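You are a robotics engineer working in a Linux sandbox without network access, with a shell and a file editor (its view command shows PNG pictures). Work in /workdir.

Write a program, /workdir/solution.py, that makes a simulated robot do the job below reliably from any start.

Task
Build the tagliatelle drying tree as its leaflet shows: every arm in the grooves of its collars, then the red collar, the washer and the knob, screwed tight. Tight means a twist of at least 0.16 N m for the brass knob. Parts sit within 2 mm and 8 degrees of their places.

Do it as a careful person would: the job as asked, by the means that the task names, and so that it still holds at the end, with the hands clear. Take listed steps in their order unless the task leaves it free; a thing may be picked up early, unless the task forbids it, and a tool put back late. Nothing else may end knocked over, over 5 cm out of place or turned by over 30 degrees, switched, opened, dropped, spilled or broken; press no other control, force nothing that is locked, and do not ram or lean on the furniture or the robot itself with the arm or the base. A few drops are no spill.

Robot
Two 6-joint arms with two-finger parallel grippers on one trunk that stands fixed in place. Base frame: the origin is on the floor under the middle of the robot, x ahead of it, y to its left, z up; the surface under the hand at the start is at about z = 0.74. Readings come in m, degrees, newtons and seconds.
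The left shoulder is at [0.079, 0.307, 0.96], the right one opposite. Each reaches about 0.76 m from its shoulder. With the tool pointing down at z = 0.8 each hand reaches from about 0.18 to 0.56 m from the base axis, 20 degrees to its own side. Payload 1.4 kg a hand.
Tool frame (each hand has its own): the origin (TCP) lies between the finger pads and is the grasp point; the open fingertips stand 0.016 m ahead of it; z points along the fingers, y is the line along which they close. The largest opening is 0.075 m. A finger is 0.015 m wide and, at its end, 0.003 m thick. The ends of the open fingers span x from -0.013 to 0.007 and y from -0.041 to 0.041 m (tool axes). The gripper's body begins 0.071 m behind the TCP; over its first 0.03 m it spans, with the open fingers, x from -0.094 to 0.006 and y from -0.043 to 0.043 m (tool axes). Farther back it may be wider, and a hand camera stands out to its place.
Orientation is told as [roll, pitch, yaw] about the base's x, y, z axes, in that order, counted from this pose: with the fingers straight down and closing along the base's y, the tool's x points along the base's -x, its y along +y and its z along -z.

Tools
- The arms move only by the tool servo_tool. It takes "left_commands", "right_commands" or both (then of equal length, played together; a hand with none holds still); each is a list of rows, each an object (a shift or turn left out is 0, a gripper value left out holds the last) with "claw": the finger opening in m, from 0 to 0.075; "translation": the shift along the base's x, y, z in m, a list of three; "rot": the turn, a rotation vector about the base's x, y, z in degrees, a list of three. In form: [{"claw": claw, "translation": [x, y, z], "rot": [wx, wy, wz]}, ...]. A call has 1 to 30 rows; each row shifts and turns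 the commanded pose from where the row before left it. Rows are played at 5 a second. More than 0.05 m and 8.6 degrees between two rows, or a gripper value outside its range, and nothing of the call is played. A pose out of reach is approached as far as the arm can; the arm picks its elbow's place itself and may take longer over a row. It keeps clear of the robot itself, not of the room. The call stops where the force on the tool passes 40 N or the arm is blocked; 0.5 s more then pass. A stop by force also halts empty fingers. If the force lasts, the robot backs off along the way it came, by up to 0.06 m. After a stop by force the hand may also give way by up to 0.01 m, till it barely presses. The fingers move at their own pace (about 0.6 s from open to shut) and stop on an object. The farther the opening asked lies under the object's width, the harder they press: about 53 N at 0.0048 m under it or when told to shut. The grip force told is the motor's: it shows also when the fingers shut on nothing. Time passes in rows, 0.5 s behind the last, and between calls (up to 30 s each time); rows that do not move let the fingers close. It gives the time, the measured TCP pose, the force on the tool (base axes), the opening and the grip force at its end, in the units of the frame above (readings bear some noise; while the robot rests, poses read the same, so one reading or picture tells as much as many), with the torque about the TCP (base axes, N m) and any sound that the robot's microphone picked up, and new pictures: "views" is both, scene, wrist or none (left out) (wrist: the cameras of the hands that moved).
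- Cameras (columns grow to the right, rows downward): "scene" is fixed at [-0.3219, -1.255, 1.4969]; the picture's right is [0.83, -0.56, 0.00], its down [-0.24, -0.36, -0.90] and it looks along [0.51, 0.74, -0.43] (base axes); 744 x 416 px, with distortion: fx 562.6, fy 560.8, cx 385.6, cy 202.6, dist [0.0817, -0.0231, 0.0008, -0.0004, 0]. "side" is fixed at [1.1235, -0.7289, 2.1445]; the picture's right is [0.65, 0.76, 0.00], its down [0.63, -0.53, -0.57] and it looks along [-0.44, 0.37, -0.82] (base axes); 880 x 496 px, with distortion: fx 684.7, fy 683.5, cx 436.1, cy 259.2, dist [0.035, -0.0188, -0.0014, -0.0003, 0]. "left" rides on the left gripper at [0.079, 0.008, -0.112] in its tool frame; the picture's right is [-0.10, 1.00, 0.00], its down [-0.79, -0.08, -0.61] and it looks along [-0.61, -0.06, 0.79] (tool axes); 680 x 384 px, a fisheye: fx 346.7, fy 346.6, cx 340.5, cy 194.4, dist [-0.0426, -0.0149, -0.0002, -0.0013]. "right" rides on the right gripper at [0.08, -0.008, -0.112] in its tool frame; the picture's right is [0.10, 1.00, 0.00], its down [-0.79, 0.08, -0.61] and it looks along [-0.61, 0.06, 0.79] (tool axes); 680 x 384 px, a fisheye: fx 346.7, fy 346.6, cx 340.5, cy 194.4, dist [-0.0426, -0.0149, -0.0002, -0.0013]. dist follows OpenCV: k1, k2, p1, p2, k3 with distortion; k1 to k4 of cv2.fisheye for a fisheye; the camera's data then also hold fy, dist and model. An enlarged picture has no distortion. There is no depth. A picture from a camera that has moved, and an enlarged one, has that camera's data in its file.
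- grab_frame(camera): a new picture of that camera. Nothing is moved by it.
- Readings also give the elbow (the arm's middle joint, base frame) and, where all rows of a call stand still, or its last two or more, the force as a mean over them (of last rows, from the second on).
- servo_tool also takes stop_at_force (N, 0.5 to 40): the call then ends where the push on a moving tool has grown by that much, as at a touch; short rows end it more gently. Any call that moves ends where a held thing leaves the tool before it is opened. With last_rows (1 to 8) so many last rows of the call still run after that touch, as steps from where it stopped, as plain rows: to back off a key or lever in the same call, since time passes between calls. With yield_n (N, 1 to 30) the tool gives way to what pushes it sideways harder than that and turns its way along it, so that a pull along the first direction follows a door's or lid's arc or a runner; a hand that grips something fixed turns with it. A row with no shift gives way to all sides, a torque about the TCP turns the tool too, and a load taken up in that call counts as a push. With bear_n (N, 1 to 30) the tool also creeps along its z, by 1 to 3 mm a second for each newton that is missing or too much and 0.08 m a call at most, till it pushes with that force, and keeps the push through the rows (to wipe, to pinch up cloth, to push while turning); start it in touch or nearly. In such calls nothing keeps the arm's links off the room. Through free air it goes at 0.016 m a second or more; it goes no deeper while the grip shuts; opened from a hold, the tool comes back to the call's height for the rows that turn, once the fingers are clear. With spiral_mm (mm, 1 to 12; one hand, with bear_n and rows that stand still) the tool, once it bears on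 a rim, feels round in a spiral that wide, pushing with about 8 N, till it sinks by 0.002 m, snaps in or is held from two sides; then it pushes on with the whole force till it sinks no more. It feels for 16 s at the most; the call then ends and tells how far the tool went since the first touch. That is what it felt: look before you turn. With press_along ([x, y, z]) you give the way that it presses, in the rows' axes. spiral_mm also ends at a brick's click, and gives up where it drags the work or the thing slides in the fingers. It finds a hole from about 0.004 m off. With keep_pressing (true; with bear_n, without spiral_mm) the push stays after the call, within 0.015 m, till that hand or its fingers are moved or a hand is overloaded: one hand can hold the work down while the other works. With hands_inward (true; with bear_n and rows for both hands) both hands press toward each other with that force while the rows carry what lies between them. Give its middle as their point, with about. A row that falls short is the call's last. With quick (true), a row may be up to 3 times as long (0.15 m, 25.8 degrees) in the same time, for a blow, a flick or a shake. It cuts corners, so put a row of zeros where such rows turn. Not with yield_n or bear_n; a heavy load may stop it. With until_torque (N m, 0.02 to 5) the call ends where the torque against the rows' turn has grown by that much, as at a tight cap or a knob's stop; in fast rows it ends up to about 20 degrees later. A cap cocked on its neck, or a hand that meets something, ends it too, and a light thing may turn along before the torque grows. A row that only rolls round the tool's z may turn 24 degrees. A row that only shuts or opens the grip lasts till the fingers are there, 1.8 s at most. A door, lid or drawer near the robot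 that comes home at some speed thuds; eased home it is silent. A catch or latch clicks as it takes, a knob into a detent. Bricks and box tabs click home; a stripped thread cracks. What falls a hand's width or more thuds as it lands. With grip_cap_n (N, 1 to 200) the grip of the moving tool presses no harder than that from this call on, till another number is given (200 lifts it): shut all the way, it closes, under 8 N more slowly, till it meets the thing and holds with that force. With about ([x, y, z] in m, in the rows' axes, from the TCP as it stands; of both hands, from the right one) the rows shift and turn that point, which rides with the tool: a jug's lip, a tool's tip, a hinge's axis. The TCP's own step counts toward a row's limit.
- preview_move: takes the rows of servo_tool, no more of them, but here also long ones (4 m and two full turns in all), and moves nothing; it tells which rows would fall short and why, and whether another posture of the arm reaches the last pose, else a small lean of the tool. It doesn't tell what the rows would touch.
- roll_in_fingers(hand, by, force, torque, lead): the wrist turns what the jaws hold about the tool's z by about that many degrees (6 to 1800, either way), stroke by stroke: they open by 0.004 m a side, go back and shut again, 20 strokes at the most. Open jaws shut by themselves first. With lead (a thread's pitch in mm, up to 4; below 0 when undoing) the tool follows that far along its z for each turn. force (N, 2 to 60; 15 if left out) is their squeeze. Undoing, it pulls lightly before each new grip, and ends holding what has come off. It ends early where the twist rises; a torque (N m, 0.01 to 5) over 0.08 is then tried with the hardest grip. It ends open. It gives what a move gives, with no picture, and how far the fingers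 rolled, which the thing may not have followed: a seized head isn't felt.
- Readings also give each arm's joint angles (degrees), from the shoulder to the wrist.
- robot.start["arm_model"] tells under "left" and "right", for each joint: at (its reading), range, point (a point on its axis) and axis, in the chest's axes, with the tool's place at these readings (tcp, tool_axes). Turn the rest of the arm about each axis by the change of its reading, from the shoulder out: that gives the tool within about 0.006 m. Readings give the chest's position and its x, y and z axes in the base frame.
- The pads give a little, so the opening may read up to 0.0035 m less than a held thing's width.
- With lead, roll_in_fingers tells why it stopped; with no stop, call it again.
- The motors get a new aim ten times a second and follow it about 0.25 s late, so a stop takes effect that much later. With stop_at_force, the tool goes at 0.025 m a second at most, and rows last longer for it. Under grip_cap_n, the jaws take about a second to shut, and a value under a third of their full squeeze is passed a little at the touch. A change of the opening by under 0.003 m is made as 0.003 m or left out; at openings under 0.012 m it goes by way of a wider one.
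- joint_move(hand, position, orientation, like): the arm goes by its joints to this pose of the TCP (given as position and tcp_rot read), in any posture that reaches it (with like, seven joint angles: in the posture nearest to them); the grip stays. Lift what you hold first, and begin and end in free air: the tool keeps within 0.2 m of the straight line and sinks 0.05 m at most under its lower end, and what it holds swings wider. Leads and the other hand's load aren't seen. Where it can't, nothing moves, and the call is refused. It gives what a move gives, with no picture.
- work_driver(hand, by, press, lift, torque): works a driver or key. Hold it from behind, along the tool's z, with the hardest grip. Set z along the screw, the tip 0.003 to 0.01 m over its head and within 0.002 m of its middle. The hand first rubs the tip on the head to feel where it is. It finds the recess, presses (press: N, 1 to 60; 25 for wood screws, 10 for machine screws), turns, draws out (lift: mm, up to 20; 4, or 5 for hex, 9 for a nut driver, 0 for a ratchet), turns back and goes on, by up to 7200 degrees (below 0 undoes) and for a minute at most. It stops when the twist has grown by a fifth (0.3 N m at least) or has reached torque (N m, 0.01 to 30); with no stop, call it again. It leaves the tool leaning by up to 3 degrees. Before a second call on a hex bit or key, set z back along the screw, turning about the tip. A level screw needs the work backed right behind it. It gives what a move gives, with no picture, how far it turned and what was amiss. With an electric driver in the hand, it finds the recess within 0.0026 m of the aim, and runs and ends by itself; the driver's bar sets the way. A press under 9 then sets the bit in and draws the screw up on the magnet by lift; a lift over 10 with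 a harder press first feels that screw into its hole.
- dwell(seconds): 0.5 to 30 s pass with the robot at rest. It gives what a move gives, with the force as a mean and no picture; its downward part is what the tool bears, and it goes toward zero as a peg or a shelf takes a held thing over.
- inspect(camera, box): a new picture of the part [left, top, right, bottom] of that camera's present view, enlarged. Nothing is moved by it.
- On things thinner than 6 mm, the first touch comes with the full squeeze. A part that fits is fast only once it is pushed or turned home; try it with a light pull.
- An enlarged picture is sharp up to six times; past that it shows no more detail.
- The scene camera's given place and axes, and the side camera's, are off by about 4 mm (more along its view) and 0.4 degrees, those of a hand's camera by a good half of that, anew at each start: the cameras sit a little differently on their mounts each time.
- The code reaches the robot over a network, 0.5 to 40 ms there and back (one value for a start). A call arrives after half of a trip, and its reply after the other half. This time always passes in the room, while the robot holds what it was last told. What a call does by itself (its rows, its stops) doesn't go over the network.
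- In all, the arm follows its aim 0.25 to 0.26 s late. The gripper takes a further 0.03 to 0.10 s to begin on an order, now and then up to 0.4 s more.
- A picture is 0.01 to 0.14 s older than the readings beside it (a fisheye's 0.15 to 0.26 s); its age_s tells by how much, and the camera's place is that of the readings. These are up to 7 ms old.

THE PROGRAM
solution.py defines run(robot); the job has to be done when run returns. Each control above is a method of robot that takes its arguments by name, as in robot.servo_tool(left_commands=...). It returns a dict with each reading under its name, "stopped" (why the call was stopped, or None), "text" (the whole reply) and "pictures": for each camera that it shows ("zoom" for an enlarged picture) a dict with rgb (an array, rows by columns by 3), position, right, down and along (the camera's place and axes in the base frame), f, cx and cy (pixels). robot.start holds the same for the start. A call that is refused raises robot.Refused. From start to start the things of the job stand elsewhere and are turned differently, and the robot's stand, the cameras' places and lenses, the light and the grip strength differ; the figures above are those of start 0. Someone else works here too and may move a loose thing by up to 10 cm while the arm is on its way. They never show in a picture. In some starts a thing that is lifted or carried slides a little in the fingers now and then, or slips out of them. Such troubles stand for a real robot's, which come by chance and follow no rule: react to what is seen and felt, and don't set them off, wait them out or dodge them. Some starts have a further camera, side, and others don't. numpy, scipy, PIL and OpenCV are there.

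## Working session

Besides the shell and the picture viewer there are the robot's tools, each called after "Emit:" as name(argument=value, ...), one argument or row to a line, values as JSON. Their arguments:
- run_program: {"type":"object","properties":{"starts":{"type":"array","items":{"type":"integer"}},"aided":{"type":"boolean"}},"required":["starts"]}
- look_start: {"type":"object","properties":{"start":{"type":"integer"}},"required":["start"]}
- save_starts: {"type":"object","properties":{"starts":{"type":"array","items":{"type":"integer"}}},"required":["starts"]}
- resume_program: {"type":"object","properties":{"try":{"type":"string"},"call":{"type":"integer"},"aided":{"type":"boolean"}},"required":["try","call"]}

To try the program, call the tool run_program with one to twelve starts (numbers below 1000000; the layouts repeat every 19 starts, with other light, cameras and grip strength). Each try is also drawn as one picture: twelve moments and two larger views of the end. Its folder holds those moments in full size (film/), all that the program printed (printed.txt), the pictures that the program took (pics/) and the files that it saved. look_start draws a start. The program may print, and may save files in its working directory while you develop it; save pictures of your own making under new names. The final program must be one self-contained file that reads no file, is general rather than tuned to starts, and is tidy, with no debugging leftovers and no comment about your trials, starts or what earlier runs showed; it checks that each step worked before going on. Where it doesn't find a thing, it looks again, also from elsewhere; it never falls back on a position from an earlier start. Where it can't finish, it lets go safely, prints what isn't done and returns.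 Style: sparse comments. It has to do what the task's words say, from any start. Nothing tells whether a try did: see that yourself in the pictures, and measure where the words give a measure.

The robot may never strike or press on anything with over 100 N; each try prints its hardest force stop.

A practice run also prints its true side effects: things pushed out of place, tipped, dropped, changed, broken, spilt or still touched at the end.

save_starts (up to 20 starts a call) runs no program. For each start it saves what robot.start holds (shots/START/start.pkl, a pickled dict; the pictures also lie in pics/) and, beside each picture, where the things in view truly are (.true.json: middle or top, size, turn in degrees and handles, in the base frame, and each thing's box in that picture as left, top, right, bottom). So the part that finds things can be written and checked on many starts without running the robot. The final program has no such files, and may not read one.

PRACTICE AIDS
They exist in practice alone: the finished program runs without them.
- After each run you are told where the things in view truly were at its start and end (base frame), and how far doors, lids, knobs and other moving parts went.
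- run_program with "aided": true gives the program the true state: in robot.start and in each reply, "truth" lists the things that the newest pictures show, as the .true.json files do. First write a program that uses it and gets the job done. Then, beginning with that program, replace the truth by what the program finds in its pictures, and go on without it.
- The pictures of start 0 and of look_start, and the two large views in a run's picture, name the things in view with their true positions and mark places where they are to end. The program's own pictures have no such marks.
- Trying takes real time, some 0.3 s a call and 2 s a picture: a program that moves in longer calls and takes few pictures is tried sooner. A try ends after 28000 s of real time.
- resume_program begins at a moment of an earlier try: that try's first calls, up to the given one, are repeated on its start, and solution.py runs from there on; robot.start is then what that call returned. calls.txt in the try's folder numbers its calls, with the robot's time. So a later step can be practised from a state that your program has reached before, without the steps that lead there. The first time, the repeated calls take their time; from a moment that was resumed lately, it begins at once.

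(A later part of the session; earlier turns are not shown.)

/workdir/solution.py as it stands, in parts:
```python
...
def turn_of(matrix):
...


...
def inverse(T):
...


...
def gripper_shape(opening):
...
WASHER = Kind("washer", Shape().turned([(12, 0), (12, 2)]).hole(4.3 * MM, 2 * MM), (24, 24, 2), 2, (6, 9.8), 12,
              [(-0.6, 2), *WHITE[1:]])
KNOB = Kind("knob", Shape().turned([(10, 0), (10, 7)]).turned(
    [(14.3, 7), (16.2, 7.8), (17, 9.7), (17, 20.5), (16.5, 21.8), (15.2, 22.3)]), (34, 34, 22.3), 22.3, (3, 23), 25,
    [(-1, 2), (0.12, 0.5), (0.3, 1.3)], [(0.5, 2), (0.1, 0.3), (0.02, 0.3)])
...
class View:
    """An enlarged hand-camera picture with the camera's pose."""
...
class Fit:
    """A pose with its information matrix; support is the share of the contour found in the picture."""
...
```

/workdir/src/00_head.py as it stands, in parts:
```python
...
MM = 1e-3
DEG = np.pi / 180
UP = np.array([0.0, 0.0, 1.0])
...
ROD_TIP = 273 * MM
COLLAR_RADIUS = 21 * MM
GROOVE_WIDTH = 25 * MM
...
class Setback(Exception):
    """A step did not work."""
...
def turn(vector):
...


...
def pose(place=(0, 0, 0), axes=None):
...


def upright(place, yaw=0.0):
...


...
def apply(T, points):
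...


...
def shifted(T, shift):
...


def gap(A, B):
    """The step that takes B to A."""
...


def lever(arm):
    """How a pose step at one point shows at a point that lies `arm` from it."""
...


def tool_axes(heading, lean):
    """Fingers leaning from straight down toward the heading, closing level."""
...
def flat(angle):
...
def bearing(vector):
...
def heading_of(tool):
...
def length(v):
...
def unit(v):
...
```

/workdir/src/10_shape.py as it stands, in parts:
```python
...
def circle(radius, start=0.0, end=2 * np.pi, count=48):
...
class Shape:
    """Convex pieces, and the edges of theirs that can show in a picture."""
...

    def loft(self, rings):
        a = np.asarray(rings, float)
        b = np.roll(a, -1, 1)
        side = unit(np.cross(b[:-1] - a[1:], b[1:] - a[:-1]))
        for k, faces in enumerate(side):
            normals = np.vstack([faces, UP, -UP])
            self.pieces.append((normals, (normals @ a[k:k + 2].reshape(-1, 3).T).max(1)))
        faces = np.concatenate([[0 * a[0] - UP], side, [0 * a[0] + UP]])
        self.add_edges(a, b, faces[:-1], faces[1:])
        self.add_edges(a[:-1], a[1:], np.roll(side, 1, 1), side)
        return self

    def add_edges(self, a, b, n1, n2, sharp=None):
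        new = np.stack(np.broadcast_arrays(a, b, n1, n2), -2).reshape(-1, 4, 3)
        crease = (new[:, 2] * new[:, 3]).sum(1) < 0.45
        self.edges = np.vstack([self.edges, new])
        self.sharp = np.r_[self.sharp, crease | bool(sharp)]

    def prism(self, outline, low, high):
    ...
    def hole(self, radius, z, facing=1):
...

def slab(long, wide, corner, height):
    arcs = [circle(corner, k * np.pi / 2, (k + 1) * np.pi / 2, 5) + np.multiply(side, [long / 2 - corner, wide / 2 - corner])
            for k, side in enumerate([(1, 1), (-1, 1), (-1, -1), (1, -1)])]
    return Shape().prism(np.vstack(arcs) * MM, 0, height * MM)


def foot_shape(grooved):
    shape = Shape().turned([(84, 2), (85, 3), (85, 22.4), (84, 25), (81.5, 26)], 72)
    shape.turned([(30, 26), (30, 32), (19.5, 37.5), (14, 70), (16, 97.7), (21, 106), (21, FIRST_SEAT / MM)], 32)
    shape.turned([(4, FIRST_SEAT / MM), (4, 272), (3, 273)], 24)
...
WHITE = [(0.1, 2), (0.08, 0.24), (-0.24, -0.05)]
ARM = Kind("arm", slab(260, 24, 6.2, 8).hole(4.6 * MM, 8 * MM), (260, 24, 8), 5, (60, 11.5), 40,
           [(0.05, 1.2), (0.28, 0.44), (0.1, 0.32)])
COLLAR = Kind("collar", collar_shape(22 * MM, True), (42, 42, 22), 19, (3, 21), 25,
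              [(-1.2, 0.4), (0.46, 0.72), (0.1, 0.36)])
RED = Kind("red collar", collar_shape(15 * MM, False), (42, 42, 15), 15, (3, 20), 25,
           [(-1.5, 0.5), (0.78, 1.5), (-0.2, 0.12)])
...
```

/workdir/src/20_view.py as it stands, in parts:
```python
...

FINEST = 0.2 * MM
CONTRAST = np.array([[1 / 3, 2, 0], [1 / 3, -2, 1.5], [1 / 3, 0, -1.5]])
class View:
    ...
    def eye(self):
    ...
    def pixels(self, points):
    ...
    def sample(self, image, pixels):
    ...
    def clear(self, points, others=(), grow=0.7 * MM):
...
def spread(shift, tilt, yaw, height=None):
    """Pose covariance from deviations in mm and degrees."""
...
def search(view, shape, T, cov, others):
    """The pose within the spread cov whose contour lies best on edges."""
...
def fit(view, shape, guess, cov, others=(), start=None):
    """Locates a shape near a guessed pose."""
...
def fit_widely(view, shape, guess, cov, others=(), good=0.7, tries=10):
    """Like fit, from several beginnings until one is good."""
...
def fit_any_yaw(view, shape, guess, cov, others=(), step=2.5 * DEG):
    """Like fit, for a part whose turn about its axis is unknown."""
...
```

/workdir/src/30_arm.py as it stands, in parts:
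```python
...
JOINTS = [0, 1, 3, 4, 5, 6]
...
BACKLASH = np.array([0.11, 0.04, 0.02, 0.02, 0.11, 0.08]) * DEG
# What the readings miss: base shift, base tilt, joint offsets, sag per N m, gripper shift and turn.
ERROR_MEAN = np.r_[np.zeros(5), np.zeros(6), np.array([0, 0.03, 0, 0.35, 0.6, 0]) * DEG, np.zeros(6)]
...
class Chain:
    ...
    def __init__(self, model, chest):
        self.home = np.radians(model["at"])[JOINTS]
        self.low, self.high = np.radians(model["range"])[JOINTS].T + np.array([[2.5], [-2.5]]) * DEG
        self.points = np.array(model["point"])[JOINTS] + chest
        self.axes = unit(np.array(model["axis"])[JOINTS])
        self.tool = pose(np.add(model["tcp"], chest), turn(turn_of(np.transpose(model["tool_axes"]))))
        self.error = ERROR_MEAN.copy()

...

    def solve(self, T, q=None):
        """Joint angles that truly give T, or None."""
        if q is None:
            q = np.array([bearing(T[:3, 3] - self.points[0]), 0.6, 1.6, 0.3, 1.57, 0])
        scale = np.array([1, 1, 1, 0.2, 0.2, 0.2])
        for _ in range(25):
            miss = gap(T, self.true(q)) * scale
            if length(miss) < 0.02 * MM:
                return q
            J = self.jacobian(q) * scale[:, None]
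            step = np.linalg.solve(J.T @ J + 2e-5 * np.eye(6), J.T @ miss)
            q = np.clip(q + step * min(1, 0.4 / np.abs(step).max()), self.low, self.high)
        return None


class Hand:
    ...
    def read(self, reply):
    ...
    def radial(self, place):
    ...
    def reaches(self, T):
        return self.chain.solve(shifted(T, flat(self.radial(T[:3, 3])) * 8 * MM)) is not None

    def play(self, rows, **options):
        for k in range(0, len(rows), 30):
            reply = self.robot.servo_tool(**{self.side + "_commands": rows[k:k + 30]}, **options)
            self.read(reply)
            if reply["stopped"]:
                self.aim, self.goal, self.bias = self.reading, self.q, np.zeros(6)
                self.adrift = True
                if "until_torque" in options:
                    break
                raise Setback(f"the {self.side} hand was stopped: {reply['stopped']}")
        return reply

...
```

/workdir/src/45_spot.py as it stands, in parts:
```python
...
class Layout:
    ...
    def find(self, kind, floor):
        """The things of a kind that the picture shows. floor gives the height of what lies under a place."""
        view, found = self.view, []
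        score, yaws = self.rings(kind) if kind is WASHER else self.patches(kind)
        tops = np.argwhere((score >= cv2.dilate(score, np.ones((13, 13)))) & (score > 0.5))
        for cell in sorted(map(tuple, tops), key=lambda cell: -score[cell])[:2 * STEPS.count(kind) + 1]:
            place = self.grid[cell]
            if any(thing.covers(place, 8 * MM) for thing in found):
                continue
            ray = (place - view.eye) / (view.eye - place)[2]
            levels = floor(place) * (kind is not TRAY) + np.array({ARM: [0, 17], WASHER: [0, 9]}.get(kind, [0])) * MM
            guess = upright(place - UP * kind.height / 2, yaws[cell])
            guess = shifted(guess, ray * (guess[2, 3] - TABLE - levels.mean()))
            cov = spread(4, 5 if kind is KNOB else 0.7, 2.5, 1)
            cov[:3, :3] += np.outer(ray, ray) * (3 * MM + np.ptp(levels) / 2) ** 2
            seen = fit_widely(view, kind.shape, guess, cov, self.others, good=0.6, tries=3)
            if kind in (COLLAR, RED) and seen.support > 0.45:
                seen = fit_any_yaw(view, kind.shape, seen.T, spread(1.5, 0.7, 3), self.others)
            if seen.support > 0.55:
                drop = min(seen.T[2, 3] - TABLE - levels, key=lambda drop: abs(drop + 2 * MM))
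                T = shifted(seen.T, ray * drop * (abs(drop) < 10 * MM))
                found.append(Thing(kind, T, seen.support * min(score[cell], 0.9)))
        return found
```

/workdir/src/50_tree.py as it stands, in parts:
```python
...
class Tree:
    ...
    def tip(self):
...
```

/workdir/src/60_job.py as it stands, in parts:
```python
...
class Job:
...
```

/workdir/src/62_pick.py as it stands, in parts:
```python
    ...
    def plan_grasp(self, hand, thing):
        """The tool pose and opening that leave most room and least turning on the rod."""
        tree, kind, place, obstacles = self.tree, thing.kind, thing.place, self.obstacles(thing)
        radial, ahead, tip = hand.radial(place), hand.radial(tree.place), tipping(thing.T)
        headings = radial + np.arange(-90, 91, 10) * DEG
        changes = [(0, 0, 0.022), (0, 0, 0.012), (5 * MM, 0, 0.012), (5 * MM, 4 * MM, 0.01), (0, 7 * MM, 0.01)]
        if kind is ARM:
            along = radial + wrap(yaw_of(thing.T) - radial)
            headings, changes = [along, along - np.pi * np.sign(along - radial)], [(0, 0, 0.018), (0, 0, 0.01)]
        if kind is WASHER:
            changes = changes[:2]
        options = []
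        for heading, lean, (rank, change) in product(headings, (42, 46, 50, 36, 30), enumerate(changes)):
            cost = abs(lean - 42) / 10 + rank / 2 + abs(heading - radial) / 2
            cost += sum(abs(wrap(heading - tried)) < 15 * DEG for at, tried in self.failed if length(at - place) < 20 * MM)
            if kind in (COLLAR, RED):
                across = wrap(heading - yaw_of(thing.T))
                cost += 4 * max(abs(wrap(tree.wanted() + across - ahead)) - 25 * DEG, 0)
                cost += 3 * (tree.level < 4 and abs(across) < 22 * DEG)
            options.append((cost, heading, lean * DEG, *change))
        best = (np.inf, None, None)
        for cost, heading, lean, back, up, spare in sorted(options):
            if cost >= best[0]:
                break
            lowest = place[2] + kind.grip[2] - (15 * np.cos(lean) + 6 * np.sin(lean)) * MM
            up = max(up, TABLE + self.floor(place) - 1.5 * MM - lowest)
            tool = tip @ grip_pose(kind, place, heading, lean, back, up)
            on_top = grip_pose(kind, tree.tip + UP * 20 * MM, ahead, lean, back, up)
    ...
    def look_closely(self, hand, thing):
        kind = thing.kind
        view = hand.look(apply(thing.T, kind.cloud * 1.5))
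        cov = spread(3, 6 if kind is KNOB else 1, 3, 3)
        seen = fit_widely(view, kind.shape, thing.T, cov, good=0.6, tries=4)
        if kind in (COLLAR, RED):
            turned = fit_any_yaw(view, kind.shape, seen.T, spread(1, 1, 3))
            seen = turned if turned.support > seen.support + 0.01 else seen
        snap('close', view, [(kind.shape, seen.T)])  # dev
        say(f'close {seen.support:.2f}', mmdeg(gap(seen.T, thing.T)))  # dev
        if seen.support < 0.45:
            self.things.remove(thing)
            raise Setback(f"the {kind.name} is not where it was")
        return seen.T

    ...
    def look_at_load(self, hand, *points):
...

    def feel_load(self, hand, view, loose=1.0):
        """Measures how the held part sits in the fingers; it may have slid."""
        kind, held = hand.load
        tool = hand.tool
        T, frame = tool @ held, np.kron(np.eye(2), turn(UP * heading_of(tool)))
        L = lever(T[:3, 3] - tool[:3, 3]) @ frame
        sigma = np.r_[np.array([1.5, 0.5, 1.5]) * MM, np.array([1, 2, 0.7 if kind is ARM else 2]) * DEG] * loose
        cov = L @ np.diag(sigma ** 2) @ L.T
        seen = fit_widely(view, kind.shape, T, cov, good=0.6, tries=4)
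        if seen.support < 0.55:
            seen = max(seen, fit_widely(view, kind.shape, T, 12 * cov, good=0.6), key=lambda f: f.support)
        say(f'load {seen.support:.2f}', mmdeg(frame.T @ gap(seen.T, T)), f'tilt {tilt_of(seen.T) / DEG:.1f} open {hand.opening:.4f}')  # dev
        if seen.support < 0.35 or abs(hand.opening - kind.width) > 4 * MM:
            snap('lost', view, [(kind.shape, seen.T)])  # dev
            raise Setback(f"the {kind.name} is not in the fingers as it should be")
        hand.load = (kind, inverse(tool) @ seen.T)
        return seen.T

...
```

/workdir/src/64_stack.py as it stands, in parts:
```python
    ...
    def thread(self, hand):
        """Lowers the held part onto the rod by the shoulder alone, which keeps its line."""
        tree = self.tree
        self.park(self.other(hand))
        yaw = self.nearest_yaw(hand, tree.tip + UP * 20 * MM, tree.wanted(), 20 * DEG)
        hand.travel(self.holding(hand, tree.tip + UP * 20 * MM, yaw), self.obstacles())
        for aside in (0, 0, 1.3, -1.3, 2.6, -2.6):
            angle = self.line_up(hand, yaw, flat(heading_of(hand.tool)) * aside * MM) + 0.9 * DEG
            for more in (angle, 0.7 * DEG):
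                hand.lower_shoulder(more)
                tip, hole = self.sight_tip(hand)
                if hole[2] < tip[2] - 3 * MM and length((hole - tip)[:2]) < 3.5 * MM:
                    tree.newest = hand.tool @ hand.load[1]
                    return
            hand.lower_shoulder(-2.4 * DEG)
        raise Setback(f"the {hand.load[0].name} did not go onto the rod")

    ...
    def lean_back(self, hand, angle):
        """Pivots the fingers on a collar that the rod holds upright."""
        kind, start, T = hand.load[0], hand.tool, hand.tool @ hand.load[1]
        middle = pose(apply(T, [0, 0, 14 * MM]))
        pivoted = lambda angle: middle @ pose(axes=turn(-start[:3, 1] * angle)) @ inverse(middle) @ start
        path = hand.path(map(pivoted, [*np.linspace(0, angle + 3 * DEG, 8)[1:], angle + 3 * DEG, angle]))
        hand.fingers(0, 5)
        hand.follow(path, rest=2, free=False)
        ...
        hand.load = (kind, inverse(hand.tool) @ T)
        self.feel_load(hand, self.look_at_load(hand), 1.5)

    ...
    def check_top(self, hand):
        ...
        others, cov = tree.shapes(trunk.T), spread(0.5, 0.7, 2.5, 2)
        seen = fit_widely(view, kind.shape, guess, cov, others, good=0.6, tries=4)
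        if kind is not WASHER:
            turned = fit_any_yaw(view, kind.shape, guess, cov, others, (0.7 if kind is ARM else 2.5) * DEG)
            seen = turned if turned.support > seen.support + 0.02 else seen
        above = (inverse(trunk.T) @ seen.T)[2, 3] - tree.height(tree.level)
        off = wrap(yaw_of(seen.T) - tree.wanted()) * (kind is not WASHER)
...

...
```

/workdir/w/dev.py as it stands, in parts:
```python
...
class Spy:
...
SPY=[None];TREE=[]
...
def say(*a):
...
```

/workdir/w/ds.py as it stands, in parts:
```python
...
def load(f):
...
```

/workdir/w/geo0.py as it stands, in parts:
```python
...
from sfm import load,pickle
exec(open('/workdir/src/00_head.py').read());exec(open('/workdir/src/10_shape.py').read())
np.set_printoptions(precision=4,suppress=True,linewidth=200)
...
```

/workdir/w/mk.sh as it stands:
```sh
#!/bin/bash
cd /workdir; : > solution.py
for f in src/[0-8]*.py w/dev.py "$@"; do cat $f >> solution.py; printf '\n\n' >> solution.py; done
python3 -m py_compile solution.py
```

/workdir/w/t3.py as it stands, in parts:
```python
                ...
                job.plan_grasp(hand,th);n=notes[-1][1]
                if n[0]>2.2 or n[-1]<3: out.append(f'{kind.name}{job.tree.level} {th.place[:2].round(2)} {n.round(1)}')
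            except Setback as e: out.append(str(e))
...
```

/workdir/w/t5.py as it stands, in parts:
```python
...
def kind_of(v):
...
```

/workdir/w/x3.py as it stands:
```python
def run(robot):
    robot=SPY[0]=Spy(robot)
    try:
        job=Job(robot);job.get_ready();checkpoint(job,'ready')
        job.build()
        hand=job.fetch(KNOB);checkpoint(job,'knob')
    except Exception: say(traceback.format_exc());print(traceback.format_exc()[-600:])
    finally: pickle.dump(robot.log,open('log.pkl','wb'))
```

View /workdir/w/m1.png

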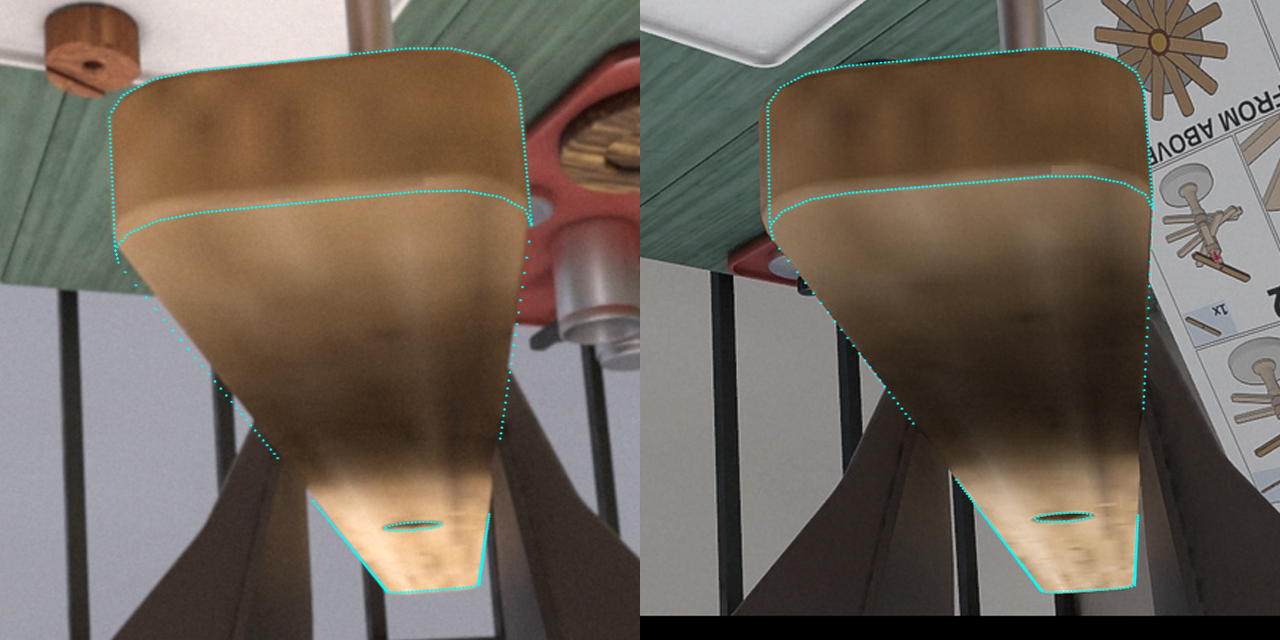

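```bash
cd /workdir/w && cat > t6.py <<'E'
from ds import *
import ds
from scipy.optimize import minimize
exec(open('t5.py').read().split('files=')[0])
ds.FINEST=0.08*MM
def outline(long,wide,corner,n=7):
    return np.vstack([circle(corner,k*np.pi/2,(k+1)*np.pi/2,n)+np.multiply(side,[long/2-corner,wide/2-corner]) for k,side in enumerate([(1,1),(-1,1),(-1,-1),(1,-1)])])
def arm(w,r,inset,drop,h):
    rings=[np.c_[outline(260-2*i,w-2*i,r-i),np.full(28,z)]*MM for i,z in((inset,0),(0,drop),(0,h-drop),(inset,h))]
    s=Shape().loft(rings);s.sharp|=(np.abs(s.edges[:,0,2]-(h-drop)*MM)<1e-6)&(np.abs(s.edges[:,1,2]-(h-drop)*MM)<1e-6)
    return s.hole(4.6*MM,h*MM)
files=[f for f in sorted(glob.glob('../runs/018*/views/*tip.pkl')) if not('start31' in f and int(f[-12:-8])>138)]
V=[v for v in map(load,files) if kind_of(v) is ARM][::5]
print(len(V))
def cov(v,T):
    tool=v.d['tool'];frame=np.kron(np.eye(2),turn(UP*heading_of(tool)));L=lever(T[:3,3]-tool[:3,3])@frame
    return L@np.diag(np.r_[np.array([2,.5,1.5])*MM,np.array([1,2,.7])*DEG]**2)@L.T
def score(p):
    s=arm(*p);F=[fit(v,s,v.d['poses'][0],cov(v,v.d['poses'][0])) for v in V]
    return np.mean([f.support for f in F]),np.mean([(turn(UP*heading_of(v.d['tool'])).T@(f.T-v.d['poses'][0])[:3,3])*1e3 for f,v in zip(F,V)],0)
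p=[24,6.2,.7,.7,8];best=score(p);print(p,best)
for rnd in range(2):
  for i,st in ((2,.2),(3,.2),(1,.5),(0,.15)):
    for sg in(1,-1):
        while True:
            q=list(p);q[i]=round(q[i]+sg*st/(1+rnd),2)
            if q[i]<.1: break
            s=score(q)
            if s[0]>best[0]: p,best=q,s
            else: break
    print(p,best)
E
python3 t6.py
```

```text
12
[24, 6.2, 0.7, 0.7, 8] (np.float64(0.8139470240000141), array([-1.4341, -0.0684,  0.4268]))
[24, 6.2, 0.5, 0.7, 8] (np.float64(0.8151658434923084), array([-1.3205, -0.0645,  0.4303]))
[24, 6.2, 0.5, 0.7, 8] (np.float64(0.8151658434923084), array([-1.3205, -0.0645,  0.4303]))
[24, 5.7, 0.5, 0.7, 8] (np.float64(0.8245657985660174), array([-0.9895, -0.0758,  0.3777]))
[24, 5.7, 0.5, 0.7, 8] (np.float64(0.8245657985660174), array([-0.9895, -0.0758,  0.3777]))
[24, 5.7, 0.4, 0.7, 8] (np.float64(0.8281989518418532), array([-0.8898, -0.0528,  0.3479]))
[24, 5.7, 0.4, 0.7, 8] (np.float64(0.8281989518418532), array([-0.8898, -0.0528,  0.3479]))
[24, 5.7, 0.4, 0.7, 8] (np.float64(0.8281989518418532), array([-0.8898, -0.0528,  0.3479]))
[24.14, 5.7, 0.4, 0.7, 8] (np.float64(0.8315681033571961), array([-0.5406, -0.0834,  0.2252]))
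```

```bash
cd /workdir/w && cat > t7.py <<'E'
exec(open('t6.py').read().split('files=[f')[0])
exec(open('../src/50_tree.py').read());TREE=[]
files=[f for f in sorted(glob.glob('../runs/01[68]*/views/*tip.pkl')) if not('start31' in f and int(f[-12:-8])>138)]
def cov(v,T):
    tool=v.d['tool'];frame=np.kron(np.eye(2),turn(UP*heading_of(tool)));L=lever(T[:3,3]-tool[:3,3])@frame
    return L@np.diag(np.r_[np.array([2,.5,1.5])*MM,np.array([1,2,.7])*DEG]**2)@L.T
new=arm(24,5.9,.45,.7,8);R={}
for f in files:
    v=load(f);k=kind_of(v);T,F=v.d['poses'];tip=apply(F,UP*ROD_TIP)
    if T[2,3]>tip[2]-6*MM: continue
    fr=turn(UP*heading_of(v.d['tool']));row=[fr.T@(T[:3,3]-tip)*1e3]
    if k is ARM:
        s=fit(v,new,T,cov(v,T));row.append(fr.T@(s.T[:3,3]-tip)*1e3)
    print(f[8:],k.name,*[r.round(1) for r in row])
E
python3 t7.py
```

```text
018_start21/views/0081_tip.pkl arm [  0.5  -0.5 -10.1] [-1.2 -0.5 -9.6]
018_start21/views/0136_tip.pkl arm [ 0.3 -0.6 -8. ] [-0.1 -0.7 -7.8]
018_start21/views/0198_tip.pkl arm [  1.6  -0.8 -11.4] [  0.2  -0.9 -11. ]
018_start21/views/0248_tip.pkl arm [  1.3   0.4 -17.2] [ -0.1   0.3 -16.7]
018_start21/views/0302_tip.pkl arm [  0.6   0.5 -10. ] [-0.8  0.4 -9.5]
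018_start31/views/0061_tip.pkl arm [ 1.  -0.5 -8.8] [-0.3 -0.6 -8.4]
018_start38/views/0132_tip.pkl arm [  0.4   0.1 -11. ] [ -1.1  -0.  -10.5]
018_start51/views/0080_tip.pkl arm [ 1.8 -0.2 -7.6] [ 0.2 -0.2 -7.1]
018_start51/views/0137_tip.pkl arm [  1.6  -0.2 -12.3] [  0.1  -0.3 -11.8]
018_start51/views/0178_tip.pkl collar [  0.2  -0.2 -11.6]
018_start51/views/0210_tip.pkl arm [  1.8  -0.8 -13.9] [  0.4  -0.9 -13.4]
018_start51/views/0236_tip.pkl collar [  1.2  -0.1 -10. ]
018_start51/views/0262_tip.pkl arm [  1.5  -0.5 -11. ] [ -0.   -0.5 -10.6]
018_start51/views/0313_tip.pkl arm [ 2.   0.  -9.6] [ 0.7 -0.1 -9.1]
018_start51/views/0352_tip.pkl collar [ -0.2  -0.6 -10.7]
018_start51/views/0383_tip.pkl arm [  0.4  -0.1 -13. ] [  0.7  -0.2 -12.5]
018_start51/views/0437_tip.pkl red collar [-0.3  0.2 -8.3]
```

```bash
cd /workdir && cp -r src src_old2 && python3 - <<'E'
def sub(p,*pairs):
    s=open(p).read()
    for a,b in zip(pairs[::2],pairs[1::2]):
        assert s.count(a)==1,(p,a,s.count(a))
        s=s.replace(a,b)
    open(p,'w').write(s)
open('w/sub.py','w').write('''def sub(p,*pairs):
    p='/workdir/src/'+p;s=open(p).read()
    for a,b in zip(pairs[::2],pairs[1::2]):
        assert s.count(a)==1,(p,a,s.count(a))
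        s=s.replace(a,b)
    open(p,'w').write(s)
''')
sub('src/10_shape.py',
'    def loft(self, rings):\n','    def loft(self, rings, marked=None):\n',
'self.add_edges(a, b, faces[:-1], faces[1:])','self.add_edges(a, b, faces[:-1], faces[1:], np.repeat(np.arange(len(a)) == marked, a.shape[1]))',
'sharp=None):','sharp=False):',
'crease | bool(sharp)','crease | sharp',
'''def slab(long, wide, corner, height):
    arcs = [circle(corner, k * np.pi / 2, (k + 1) * np.pi / 2, 5) + np.multiply(side, [long / 2 - corner, wide / 2 - corner])
            for k, side in enumerate([(1, 1), (-1, 1), (-1, -1), (1, -1)])]
    return Shape().prism(np.vstack(arcs) * MM, 0, height * MM)
''','''def slab(long, wide, corner, height):
    def outline(inset, z):
        arcs = [circle(corner - inset, k * np.pi / 2, (k + 1) * np.pi / 2, 6) + np.multiply(side, middle)
                for k, side in enumerate([(1, 1), (-1, 1), (-1, -1), (1, -1)])]
        return np.c_[np.vstack(arcs), np.full(24, z)] * MM

    middle = [long / 2 - corner, wide / 2 - corner]
    return Shape().loft([outline(0.45, 0), outline(0, 0.7), outline(0, height - 0.7), outline(0.45, height)], marked=2)
''',
'slab(260, 24, 6.2, 8)','slab(260, 24, 5.9, 8)',
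'(60, 11.5), 40,','(60, 11.5), 60,')
sub('src/20_view.py','FINEST = 0.2','FINEST = 0.1')
open('src/20_view.py','a').write('''

def notch_turn(view, T, others):
    """The turn about its axis that puts a collar's notches where its lower rim differs from its side in colour."""
    angles = np.arange(0, 360, 1.5) * DEG
    outward = np.c_[np.cos(angles), np.sin(angles), 0 * angles]
    rim, side = (apply(T, outward * COLLAR_RADIUS + UP * z * MM) for z in (1.5, 5))
    facing = (outward @ T[:3, :3].T * unit(view.eye - rim))[:, :2].sum(1)
    weight = np.clip(facing - 0.15, 0, 0.4) * view.clear(rim, others, 0) * view.clear(side, others, 0)
    tones = np.log(view.sample(view.tones, view.pixels(np.array([rim, side])))[..., :3])
    contrast = length((tones[0] - tones[1]) @ CONTRAST)
    notched = np.abs(np.sin(angles - angles[:120, None])) < GROOVE_WIDTH / 2 / COLLAR_RADIUS
    return angles[np.argmax(notched @ (weight * (contrast ** 2 / (contrast ** 2 + 0.3 ** 2) - 0.5)))]


def fit_part(view, kind, guess, cov, others=()):
    """Locates a part near a guessed pose, however it is turned about its axis."""
    seen = fit_widely(view, kind.shape, guess, cov, others, good=0.65, tries=4)
    if kind is RED:
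        seen.T = seen.T @ upright([0, 0, 0], notch_turn(view, seen.T, others))
        seen = fit(view, kind.shape, seen.T, spread(0.5, 0.5, 0.3), others, seen.T)
    elif kind in (ARM, COLLAR):
        start = guess if kind is ARM else seen.T
        turned = fit_any_yaw(view, kind.shape, start, cov, others, (0.7 if kind is ARM else 2.5) * DEG)
        seen = turned if turned.support > seen.support + 0.015 else seen
    return seen
''')
sub('src/30_arm.py',
'''# What the readings miss''','''# The elbow stays short of straight, and the wrist away from the shoulder.
LOWEST, HIGHEST = np.radians([[-140, -26, 24, -180, 0, -180], [140, 180, 151, 180, 180, 180]])
SPARE_LOW, SPARE_HIGH = np.radians([[2, 4, 10, 2, 2, 2], [2, 2, 4, 2, 2, 2]])
# What the readings miss''',
'''        self.low, self.high = np.radians(model["range"])[JOINTS].T + np.array([[2.5], [-2.5]]) * DEG
''','''        low, high = np.radians(model["range"])[JOINTS].T
        self.low, self.high = np.maximum(low + 2 * DEG, LOWEST), np.minimum(high - 2 * DEG, HIGHEST)
''',
'np.array([bearing(T[:3, 3] - self.points[0]), 0.6','np.array([bearing(T[:3, 3] - self.points[0]) * self.axes[0, 2], 0.6',
'''        return self.chain.solve(shifted(T, flat(self.radial(T[:3, 3])) * 8 * MM)) is not None
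''','''        q = self.chain.solve(T)
        return q is not None and all(q > self.chain.low + SPARE_LOW) and all(q < self.chain.high - SPARE_HIGH)
''',
'''            if reply["stopped"]:
                self.aim, self.goal, self.bias = self.reading, self.q, np.zeros(6)
                self.adrift = True
                if "until_torque" in options:
                    break
                raise Setback(f"the {self.side} hand was stopped: {reply['stopped']}")
''','''            if reply["stopped"] or "out of reach" in reply["text"]:
                self.aim, self.goal, self.bias = self.reading, self.q, np.zeros(6)
                self.adrift = True
                raise Setback(f"the {self.side} hand fell short: {reply['stopped'] or 'out of reach'}")
''')
E
grep -n "def Tree\|TREE" src/*.py | head; w/mk.sh w/x3.py; cd w; (python3 t3.py 0 > /tmp/a.txt & python3 t3.py 1 > /tmp/b.txt; wait); cat /tmp/a.txt /tmp/b.txt
```

```text
src/50_tree.py:8:        TREE.append(self)  # dev
0
    the arm at [0.43 0.22 0.76] is out of reach
    the arm at [0.43 0.27 0.76] is out of reach
2
4
6
8
10
12
    collar3 [ 0.43 -0.28] [ 2.3  0.  42.   0.   0.  64.   5.8]
    red collar11 [ 0.59 -0.27] [ 2.8 80.  42.   0.   0.  64.   8.5]
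14
16
18
    collar7 [ 0.7  -0.32] [ 2.5 30.  46.   0.   0.  64.   9.8]
    red collar11 [ 0.59 -0.22] [ 3.3 70.  42.   0.   0.  64.   8. ]
1
3
5
7
    the arm at [0.44 0.22 0.76] is out of reach
    the arm at [0.44 0.27 0.76] is out of reach
    the arm at [0.44 0.32 0.76] is out of reach
9
11
13
    collar9 [ 0.69 -0.38] [  2.2 -40.   46.    0.    0.   64.   19.3]
    red collar11 [ 0.61 -0.2 ] [ 3.2 20.  42.   5.   4.  52.   1.4]
15
17
```

```bash
cd /workdir && cat > w/x6.py <<'E'
import re
def run(robot):
    robot=SPY[0]=Spy(robot)
    job=Job(robot);h=job.right
    for b in (-20,0,20,45,65):
      for z in (.765,.81,.87):
        out=[]
        for lean in (20,32,42,52):
            Ts=[pose(h.shoulder*[1,1,0]+flat(b*DEG)*r+UP*z,tool_axes(b*DEG,lean*DEG)) for r in np.arange(.42,.13,-.01)]
            rows=[];A=h.reading
            for T in Ts:
                g=gap(T,A);A=T;rows.append({'translation':g[:3].tolist(),'rot':np.degrees(g[3:]).tolist()})
            r=robot.preview_move(right_commands=rows)
            m=re.search(r'rows? (\d+)',r['text'])
            if b==0 and z==.765 and lean==42: say(r['text'])
            k=int(m.group(1))-1 if m else len(Ts)
            h.chain.low[:]=np.radians([-148,-88,2,-88,2,-118]);h.chain.high[:]=np.radians([173,118,175,88,178,118]);h.chain.error*=0
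            q=None
            for T in Ts[:max(k,1)]:
                q2=h.chain.solve(T,q);q=q if q2 is None else q2
            out.append(f"r{.43-.01*k:.2f} {np.degrees(q[1:4]).round().astype(int).tolist()} {'body' if 'body' in r['text'] else 'other'}")
        say(b,z,*out)
E
w/mk.sh w/x6.py
```

```text
(no output)
```

Emit:
run_program(
  starts=[38],
)

```text
start 38: the program ran to its end; ended at 2 s after 60 calls; force stops 0; side effects: none; picture: runs/019_start38/film.png
truly, at the start (base frame, m): marble tree foot middle [0.503, -0.122, 0.876], turned 166.0 degrees; drying arm middle [0.433, 0.272, 0.761], turned 1.0 degrees; drying arm middle [0.434, 0.224, 0.761], turned 1.0 degrees; drying arm middle [0.436, 0.176, 0.761], turned 1.0 degrees; drying arm middle [0.437, 0.128, 0.761], turned 1.0 degrees; drying arm middle [0.438, 0.08, 0.761], turned 1.0 degrees; drying arm middle [0.439, 0.032, 0.761], turned 1.0 degrees; grooved collar middle [0.436, -0.557, 0.751], turned 37.0 degrees; grooved collar middle [0.613, -0.492, 0.751], turned -81.0 degrees; grooved collar middle [0.394, -0.301, 0.756], turned -133.0 degrees; grooved collar middle [0.414, -0.429, 0.756], turned -145.0 degrees; grooved collar middle [0.323, -0.329, 0.756], turned -106.0 degrees; red top collar middle [0.487, -0.317, 0.752], turned -70.0 degrees; wide washer middle [0.343, -0.385, 0.755], turned -90.0 degrees; brass knob middle [0.351, -0.465, 0.756], turned 100.0 degrees; drying arm tray middle [0.436, 0.152, 0.748], turned -89.0 degrees
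truly, at the end (base frame, m): marble tree foot middle [0.503, -0.122, 0.876], turned 166.0 degrees; drying arm middle [0.433, 0.272, 0.761], turned 1.0 degrees; drying arm middle [0.434, 0.224, 0.761], turned 1.0 degrees; drying arm middle [0.436, 0.176, 0.761], turned 1.0 degrees; drying arm middle [0.437, 0.128, 0.761], turned 1.0 degrees; drying arm middle [0.438, 0.08, 0.761], turned 1.0 degrees; drying arm middle [0.439, 0.032, 0.761], turned 1.0 degrees; grooved collar middle [0.436, -0.557, 0.751], turned 37.0 degrees; grooved collar middle [0.613, -0.492, 0.751], turned -81.0 degrees; grooved collar middle [0.394, -0.301, 0.756], turned -133.0 degrees; grooved collar middle [0.414, -0.429, 0.756], turned -145.0 degrees; grooved collar middle [0.323, -0.329, 0.756], turned -106.0 degrees; red top collar middle [0.487, -0.317, 0.752], turned -70.0 degrees; wide washer middle [0.343, -0.385, 0.755], turned -90.0 degrees; brass knob middle [0.351, -0.465, 0.756], turned 100.0 degrees; drying arm tray middle [0.436, 0.152, 0.748], turned -89.0 degrees
```

```bash
cd /workdir && cut -c1-330 runs/019_start38/log.txt
```

```text
4 0s -20 0.765 r0.26 [13, 147, -1] body r0.27 [11, 157, -20] body r0.28 [14, 164, -40] body r0.27 [25, 174, -71] other
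8 0s -20 0.81 r0.19 [-13, 158, 15] body r0.26 [-4, 156, -3] body r0.28 [-3, 161, -20] body r0.28 [-1, 171, -42] body
12 0s -20 0.87 r0.21 [-18, 145, 33] body r0.21 [-31, 155, 24] body r0.21 [-43, 164, 17] body r0.22 [-50, 172, 7] body
15 0s right hand would fall short: row 18, 19, 20, 21, 22, 23, 24, 25, 26, 27, 28, 29 (row 18: the arm would meet the robot's body; short by 0.011 m and 0.0 degrees; no clear posture reaches the last pose from here)
16 0s 0 0.765 r0.24 [10, 152, -2] body r0.26 [9, 159, -21] body r0.26 [12, 169, -42] body r0.27 [25, 174, -71] other
20 0s 0 0.81 r0.18 [-16, 160, 16] body r0.25 [-7, 158, -3] body r0.26 [-8, 166, -19] body r0.27 [-3, 173, -42] body
24 0s 0 0.87 r0.21 [-18, 145, 33] body r0.21 [-31, 155, 24] body r0.20 [-47, 165, 20] body r0.21 [-56, 172, 11] body
28 0s 20 0.765 r0.25 [12, 150, -1] body r0.26 [9, 159, -21] body r0.27 [13, 166, -41] body r0.27 [25, 174, -71] other
32 0s 20 0.81 r0.18 [-16, 160, 16] body r0.26 [-4, 156, -3] body r0.27 [-6, 164, -20] body r0.27 [-3, 173, -42] body
36 0s 20 0.87 r0.21 [-18, 145, 33] body r0.21 [-31, 155, 24] body r0.20 [-47, 165, 20] body r0.21 [-56, 172, 11] body
40 0s 45 0.765 r0.43 [39, 105, 17] other r0.43 [33, 120, -4] other r0.43 [31, 130, -23] other r0.28 [25, 172, -69] body
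44 0s 45 0.81 r0.43 [33, 102, 25] other r0.43 [26, 117, 5] other r0.43 [23, 129, -13] other r0.43 [22, 138, -33] other
48 0s 45 0.87 r0.43 [27, 96, 37] other r0.43 [19, 112, 18] other r0.43 [13, 124, 1] other r0.43 [11, 135, -17] other
52 0s 65 0.765 r0.43 [39, 105, 17] other r0.43 [33, 120, -4] other r0.43 [31, 130, -23] other r0.43 [33, 139, -44] other
56 0s 65 0.81 r0.43 [33, 102, 25] other r0.43 [26, 117, 5] other r0.43 [23, 129, -13] other r0.43 [22, 138, -33] other
60 0s 65 0.87 r0.43 [27, 96, 37] other r0.43 [19, 112, 18] other r0.43 [13, 124, 1] other r0.43 [11, 135, -17] other
```

```bash
cd /workdir/w && python3 - <<'E'
from sub import sub
sub('30_arm.py',
'[140, 180, 151, 180, 180, 180]','[140, 180, 166, 180, 180, 180]',
'''    def solve(self, T, q=None):
        """Joint angles that truly give T, or None."""
''','''    def cramped(self, T, spare=0.0):
        """Whether the camera would come too near the arm's mount."""
        camera = apply(T, [0.08, 0, -0.112]) - self.points[0]
        return length(camera[:2]) < 0.143 + spare - max(camera[2], 0)

    def solve(self, T, q=None):
        """Joint angles that truly give T, or None."""
        if self.cramped(T):
            return None
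''',
'''        q = self.chain.solve(T)
        return q is not None and all(q > self.chain.low + SPARE_LOW) and all(q < self.chain.high - SPARE_HIGH)
''','''        chain = self.chain
        q = None if chain.cramped(T, 8 * MM) else chain.solve(T)
        return q is not None and all(q > chain.low + SPARE_LOW) and all(q < chain.high - SPARE_HIGH)
''',
'# The elbow stays short of straight, and the wrist away from the shoulder.','# The elbow stays short of straight and of folded.')
sub('62_pick.py','(42, 46, 50, 36, 30)','(42, 46, 50, 54, 36, 30)')
E
./mk.sh w/x3.py; sed -i 's/if n\[0\]>2.2 or n\[-1\]<3:/if n[0]>2.2 or n[-1]<3 or n[2]>46 or n[2]<40:/' t3.py; (python3 t3.py 0 > /tmp/a.txt & python3 t3.py 1 > /tmp/b.txt; wait); cat /tmp/a.txt /tmp/b.txt; grep -B3 -A3 "out of reach" ../runs/018_start21/log.txt | head -20 | cut -c1-200
```

```text
0
2
    collar1 [ 0.51 -0.2 ] [  0.9 -10.   50.    0.    0.   64.    5. ]
    collar7 [ 0.75 -0.39] [  1.3 -10.   54.    0.    0.   64.    6.6]
4
6
    collar1 [ 0.45 -0.13] [ 1.2 40.  50.   0.   0.  64.   3.9]
8
10
12
    collar3 [ 0.43 -0.28] [ 2.3  0.  42.   0.   0.  64.   5.8]
    red collar11 [ 0.59 -0.27] [ 2.8 80.  42.   0.   0.  64.   8.5]
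14
16
18
    collar7 [ 0.7  -0.32] [ 2.5 30.  46.   0.   0.  64.   9.8]
    red collar11 [ 0.59 -0.22] [ 3.3 70.  42.   0.   0.  64.   8. ]
1
3
    arm2 [0.48 0.07] [ 1.1 29.3 50.   0.   0.  42.   7. ]
5
    collar1 [ 0.52 -0.17] [  1.5 -20.   50.    0.    0.   54.    4.4]
7
9
    collar9 [ 0.7  -0.48] [  2.1 -30.   50.    0.    0.   64.   16.1]
11
13
    collar9 [ 0.69 -0.38] [  2.2 -40.   46.    0.    0.   64.   19.3]
    red collar11 [ 0.61 -0.2 ] [ 3.2 20.  42.   5.   4.  52.   1.4]
15
17
256 535s top 0.79 trunk 0.74 above -0.60 yaw 18.2 off 0.3 [ 0.43 -0.83 -2.1  -0.26 -0.31  0.07] | TRUE drying above -1 off ideal 0 tilt 0
256 535s checkpoint done7
259 547s survey t0.71 c0.65 c0.52 r0.66
259 547s SETBACK the collar at [ 0.75 -0.39  0.74] is out of reach
262 561s checkpoint done7
264 566s survey c0.71 c0.51
264 566s grasp [ 0.09 10.   42.    0.    0.   64.   27.03]
--
323 697s top 0.83 trunk 0.74 above -0.44 yaw 48.0 off 0.1 [ 0.78 -0.59 -1.94 -0.01 -0.63  0.08] | TRUE drying above -1 off ideal 1 tilt 0
323 697s checkpoint done9
325 706s survey t0.70 c0.63 r0.61
325 706s SETBACK the collar at [ 0.75 -0.39  0.74] is out of reach
328 719s checkpoint done9
330 724s survey t0.72 c0.51 r0.66 w0.44
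330 724s SETBACK the collar at [ 0.75 -0.39  0.74] is out of reach
333 737s checkpoint done9
335 742s survey t0.73 c0.63 r0.66 w0.69
335 742s SETBACK the collar at [ 0.75 -0.39  0.74] is out of reach
338 756s checkpoint done9
340 761s survey t0.69 c0.65 r0.64
```

```bash
cd /workdir/w && python3 - <<'E'
from sub import sub
sub('62_pick.py','(42, 46, 50, 54, 36, 30)','(42, 46, 50, 54, 58, 36, 30)',
'''        changes = [(0, 0, 0.022), (0, 0, 0.012), (5 * MM, 0, 0.012), (5 * MM, 4 * MM, 0.01), (0, 7 * MM, 0.01)]
''','''        changes = [(0, 0, 22), (0, 0, 12), (5, 0, 12), (5, 4, 10), (0, 7, 10), (6, 7, 14)]
''',
'[(0, 0, 0.018), (0, 0, 0.01)]','[(0, 0, 18), (0, 0, 10)]',
'options.append((cost, heading, lean * DEG, *change))','options.append((cost, heading, lean * DEG, *np.multiply(change, MM)))',
'''        cov = spread(3, 6 if kind is KNOB else 1, 3, 3)
        seen = fit_widely(view, kind.shape, thing.T, cov, good=0.6, tries=4)
        if kind in (COLLAR, RED):
            turned = fit_any_yaw(view, kind.shape, seen.T, spread(1, 1, 3))
            seen = turned if turned.support > seen.support + 0.01 else seen
''','''        seen = fit_part(view, kind, thing.T, spread(3, 6 if kind is KNOB else 1, 3, 3))
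''',
'''    def feel_load(self, hand, view, loose=1.0):''','''    def feel_load(self, hand, view):''',
'''        sigma = np.r_[np.array([1.5, 0.5, 1.5]) * MM, np.array([1, 2, 0.7 if kind is ARM else 2]) * DEG] * loose
        cov = L @ np.diag(sigma ** 2) @ L.T
        seen = fit_widely(view, kind.shape, T, cov, good=0.6, tries=4)
        if seen.support < 0.55:
            seen = max(seen, fit_widely(view, kind.shape, T, 12 * cov, good=0.6), key=lambda f: f.support)
''','''        seen = Fit(T)
        for slide, side, pitch, good in ((1.5, 0.6, 2, 0.8), (4, 0.7, 7, 0.6), (8, 1.5, 15, 0)):
            sigma = np.r_[slide * MM, side * MM, slide * MM, np.array([2 * side, pitch, side if kind is ARM else 3]) * DEG]
            other = fit_widely(view, kind.shape, T, L @ np.diag(sigma ** 2) @ L.T, good=0.78, tries=int(slide))
            seen = other if other.support > seen.support + 0.015 else seen
            if seen.support > good:
                break
''',
'self.feel_load(hand, self.look_at_load(hand), 1.5)','self.feel_load(hand, self.look_at_load(hand))')
sub('64_stack.py','self.feel_load(hand, self.look_at_load(hand), 1.5)','self.feel_load(hand, self.look_at_load(hand))',
'''        seen = fit_widely(view, kind.shape, guess, cov, others, good=0.6, tries=4)
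        if kind is not WASHER:
            turned = fit_any_yaw(view, kind.shape, guess, cov, others, (0.7 if kind is ARM else 2.5) * DEG)
            seen = turned if turned.support > seen.support + 0.02 else seen
''','''        seen = fit_part(view, kind, guess, cov, others)
''',
'length((hole - tip)[:2]) < 3.5 * MM','length((hole - tip)[:2]) < 7 * MM')
sub('45_spot.py','''            if kind in (COLLAR, RED) and seen.support > 0.45:
                seen = fit_any_yaw(view, kind.shape, seen.T, spread(1.5, 0.7, 3), self.others)
''','''            if kind in (COLLAR, RED) and seen.support > 0.45:
                seen = fit_part(view, kind, seen.T, spread(1.5, 0.7, 3), self.others)
''')
E
cat > t8.py <<'E'
from ds import *
import types
exec(open('../solution.py').read())
from ds import load
def say(*a): pass
def rel(tool,T):
    F=upright(tool[:3,3],heading_of(tool));X=inverse(F)@T;return np.r_[X[:3,3]*1e3,np.degrees(turn_of(X[:3,:3]))].round(1)
job=Job.__new__(Job);held=None
for f in sorted(glob.glob('../runs/018_start31/views/0[12]*_tip.pkl'))[4:30]:
    v=load(f);v=View(v.rgb,v.focal,v.centre,v.camera);d=pickle.load(open(f,'rb'));v.blockers=[(gripper_shape(d['opening']),d['tool'])]
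    if len(d['tree']['yaws'])!=2: continue
    held=inverse(d['tool'])@d['poses'][0] if held is None else held
    h=types.SimpleNamespace(load=(ARM,held),tool=d['tool'],opening=d['opening']);notes=[]
    def say(*a): notes.append(a[0])
    t=time.time();T=job.feel_load(h,v);held=h.load[1];print(f[-12:-8],rel(h.tool,T),notes,round(time.time()-t,1))
E
./mk.sh w/x3.py; python3 t8.py
```

```text
0138 [ 57.3   0.1 -12.3   0.4   0.4   0.1] ['load 0.83'] 0.0
0141 [ 55.1  -0.3 -22.6  -0.7  10.4  -0.1] ['load 0.82'] 0.2
0143 [ 54.6  -0.5 -23.7  -1.3  11.5  -0.1] ['load 0.80'] 0.0
0146 [ 58.6   0.4 -11.1   1.5  -1.    0.1] ['load 0.81'] 0.0
0148 [ 58.6   0.4 -11.1   1.3  -1.1   0.1] ['load 0.82'] 0.0
0150 [ 58.4   0.2 -12.6   0.6   0.4   0.1] ['load 0.80'] 0.1
0152 [ 58.4   0.2 -12.3   0.7   0.1   0.1] ['load 0.82'] 0.0
0155 [ 58.6   0.4 -11.    1.4  -1.2   0.1] ['load 0.83'] 0.0
0157 [ 58.7   0.4 -10.9   1.4  -1.3   0.1] ['load 0.82'] 0.0
0159 [ 58.4   0.2 -12.2   0.5  -0.    0.1] ['load 0.83'] 0.0
0161 [ 58.4   0.2 -12.1   0.6  -0.1   0.1] ['load 0.81'] 0.0
0164 [ 58.6   0.4 -11.    1.2  -1.2   0.1] ['load 0.82'] 0.0
0166 [ 58.7   0.4 -10.9   1.3  -1.3   0.1] ['load 0.82'] 0.0
0168 [ 58.4   0.2 -12.3   0.5   0.1   0.1] ['load 0.83'] 0.0
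0170 [ 58.4   0.2 -12.1   0.6  -0.1   0.1] ['load 0.82'] 0.0
0173 [ 58.7   0.5 -10.6   2.1  -1.6   0. ] ['load 0.82'] 0.0
0175 [ 58.6   0.4 -11.    1.6  -1.2   0.1] ['load 0.82'] 0.0
0177 [ 58.6   0.4 -11.1   1.6  -1.2   0.1] ['load 0.83'] 0.0
0179 [ 58.6   0.4 -11.    1.6  -1.2   0.1] ['load 0.82'] 0.0
0181 [ 58.6   0.4 -11.3   1.5  -0.9   0.1] ['load 0.82'] 0.0
0183 [ 58.3   0.2 -12.9   0.6   0.6   0. ] ['load 0.83'] 0.0
0185 [ 58.3   0.2 -12.9   0.4   0.6   0.1] ['load 0.82'] 0.0
0188 [ 58.7   0.4 -10.7   1.6  -1.5   0. ] ['load 0.82'] 0.0
0190 [ 58.5   0.4 -11.5   1.2  -0.7   0.1] ['load 0.81'] 0.0
0192 [ 58.2   0.1 -12.9   0.4   0.6   0. ] ['load 0.81'] 0.0
0194 [ 58.2   0.1 -12.8   0.4   0.5   0. ] ['load 0.81'] 0.0
```

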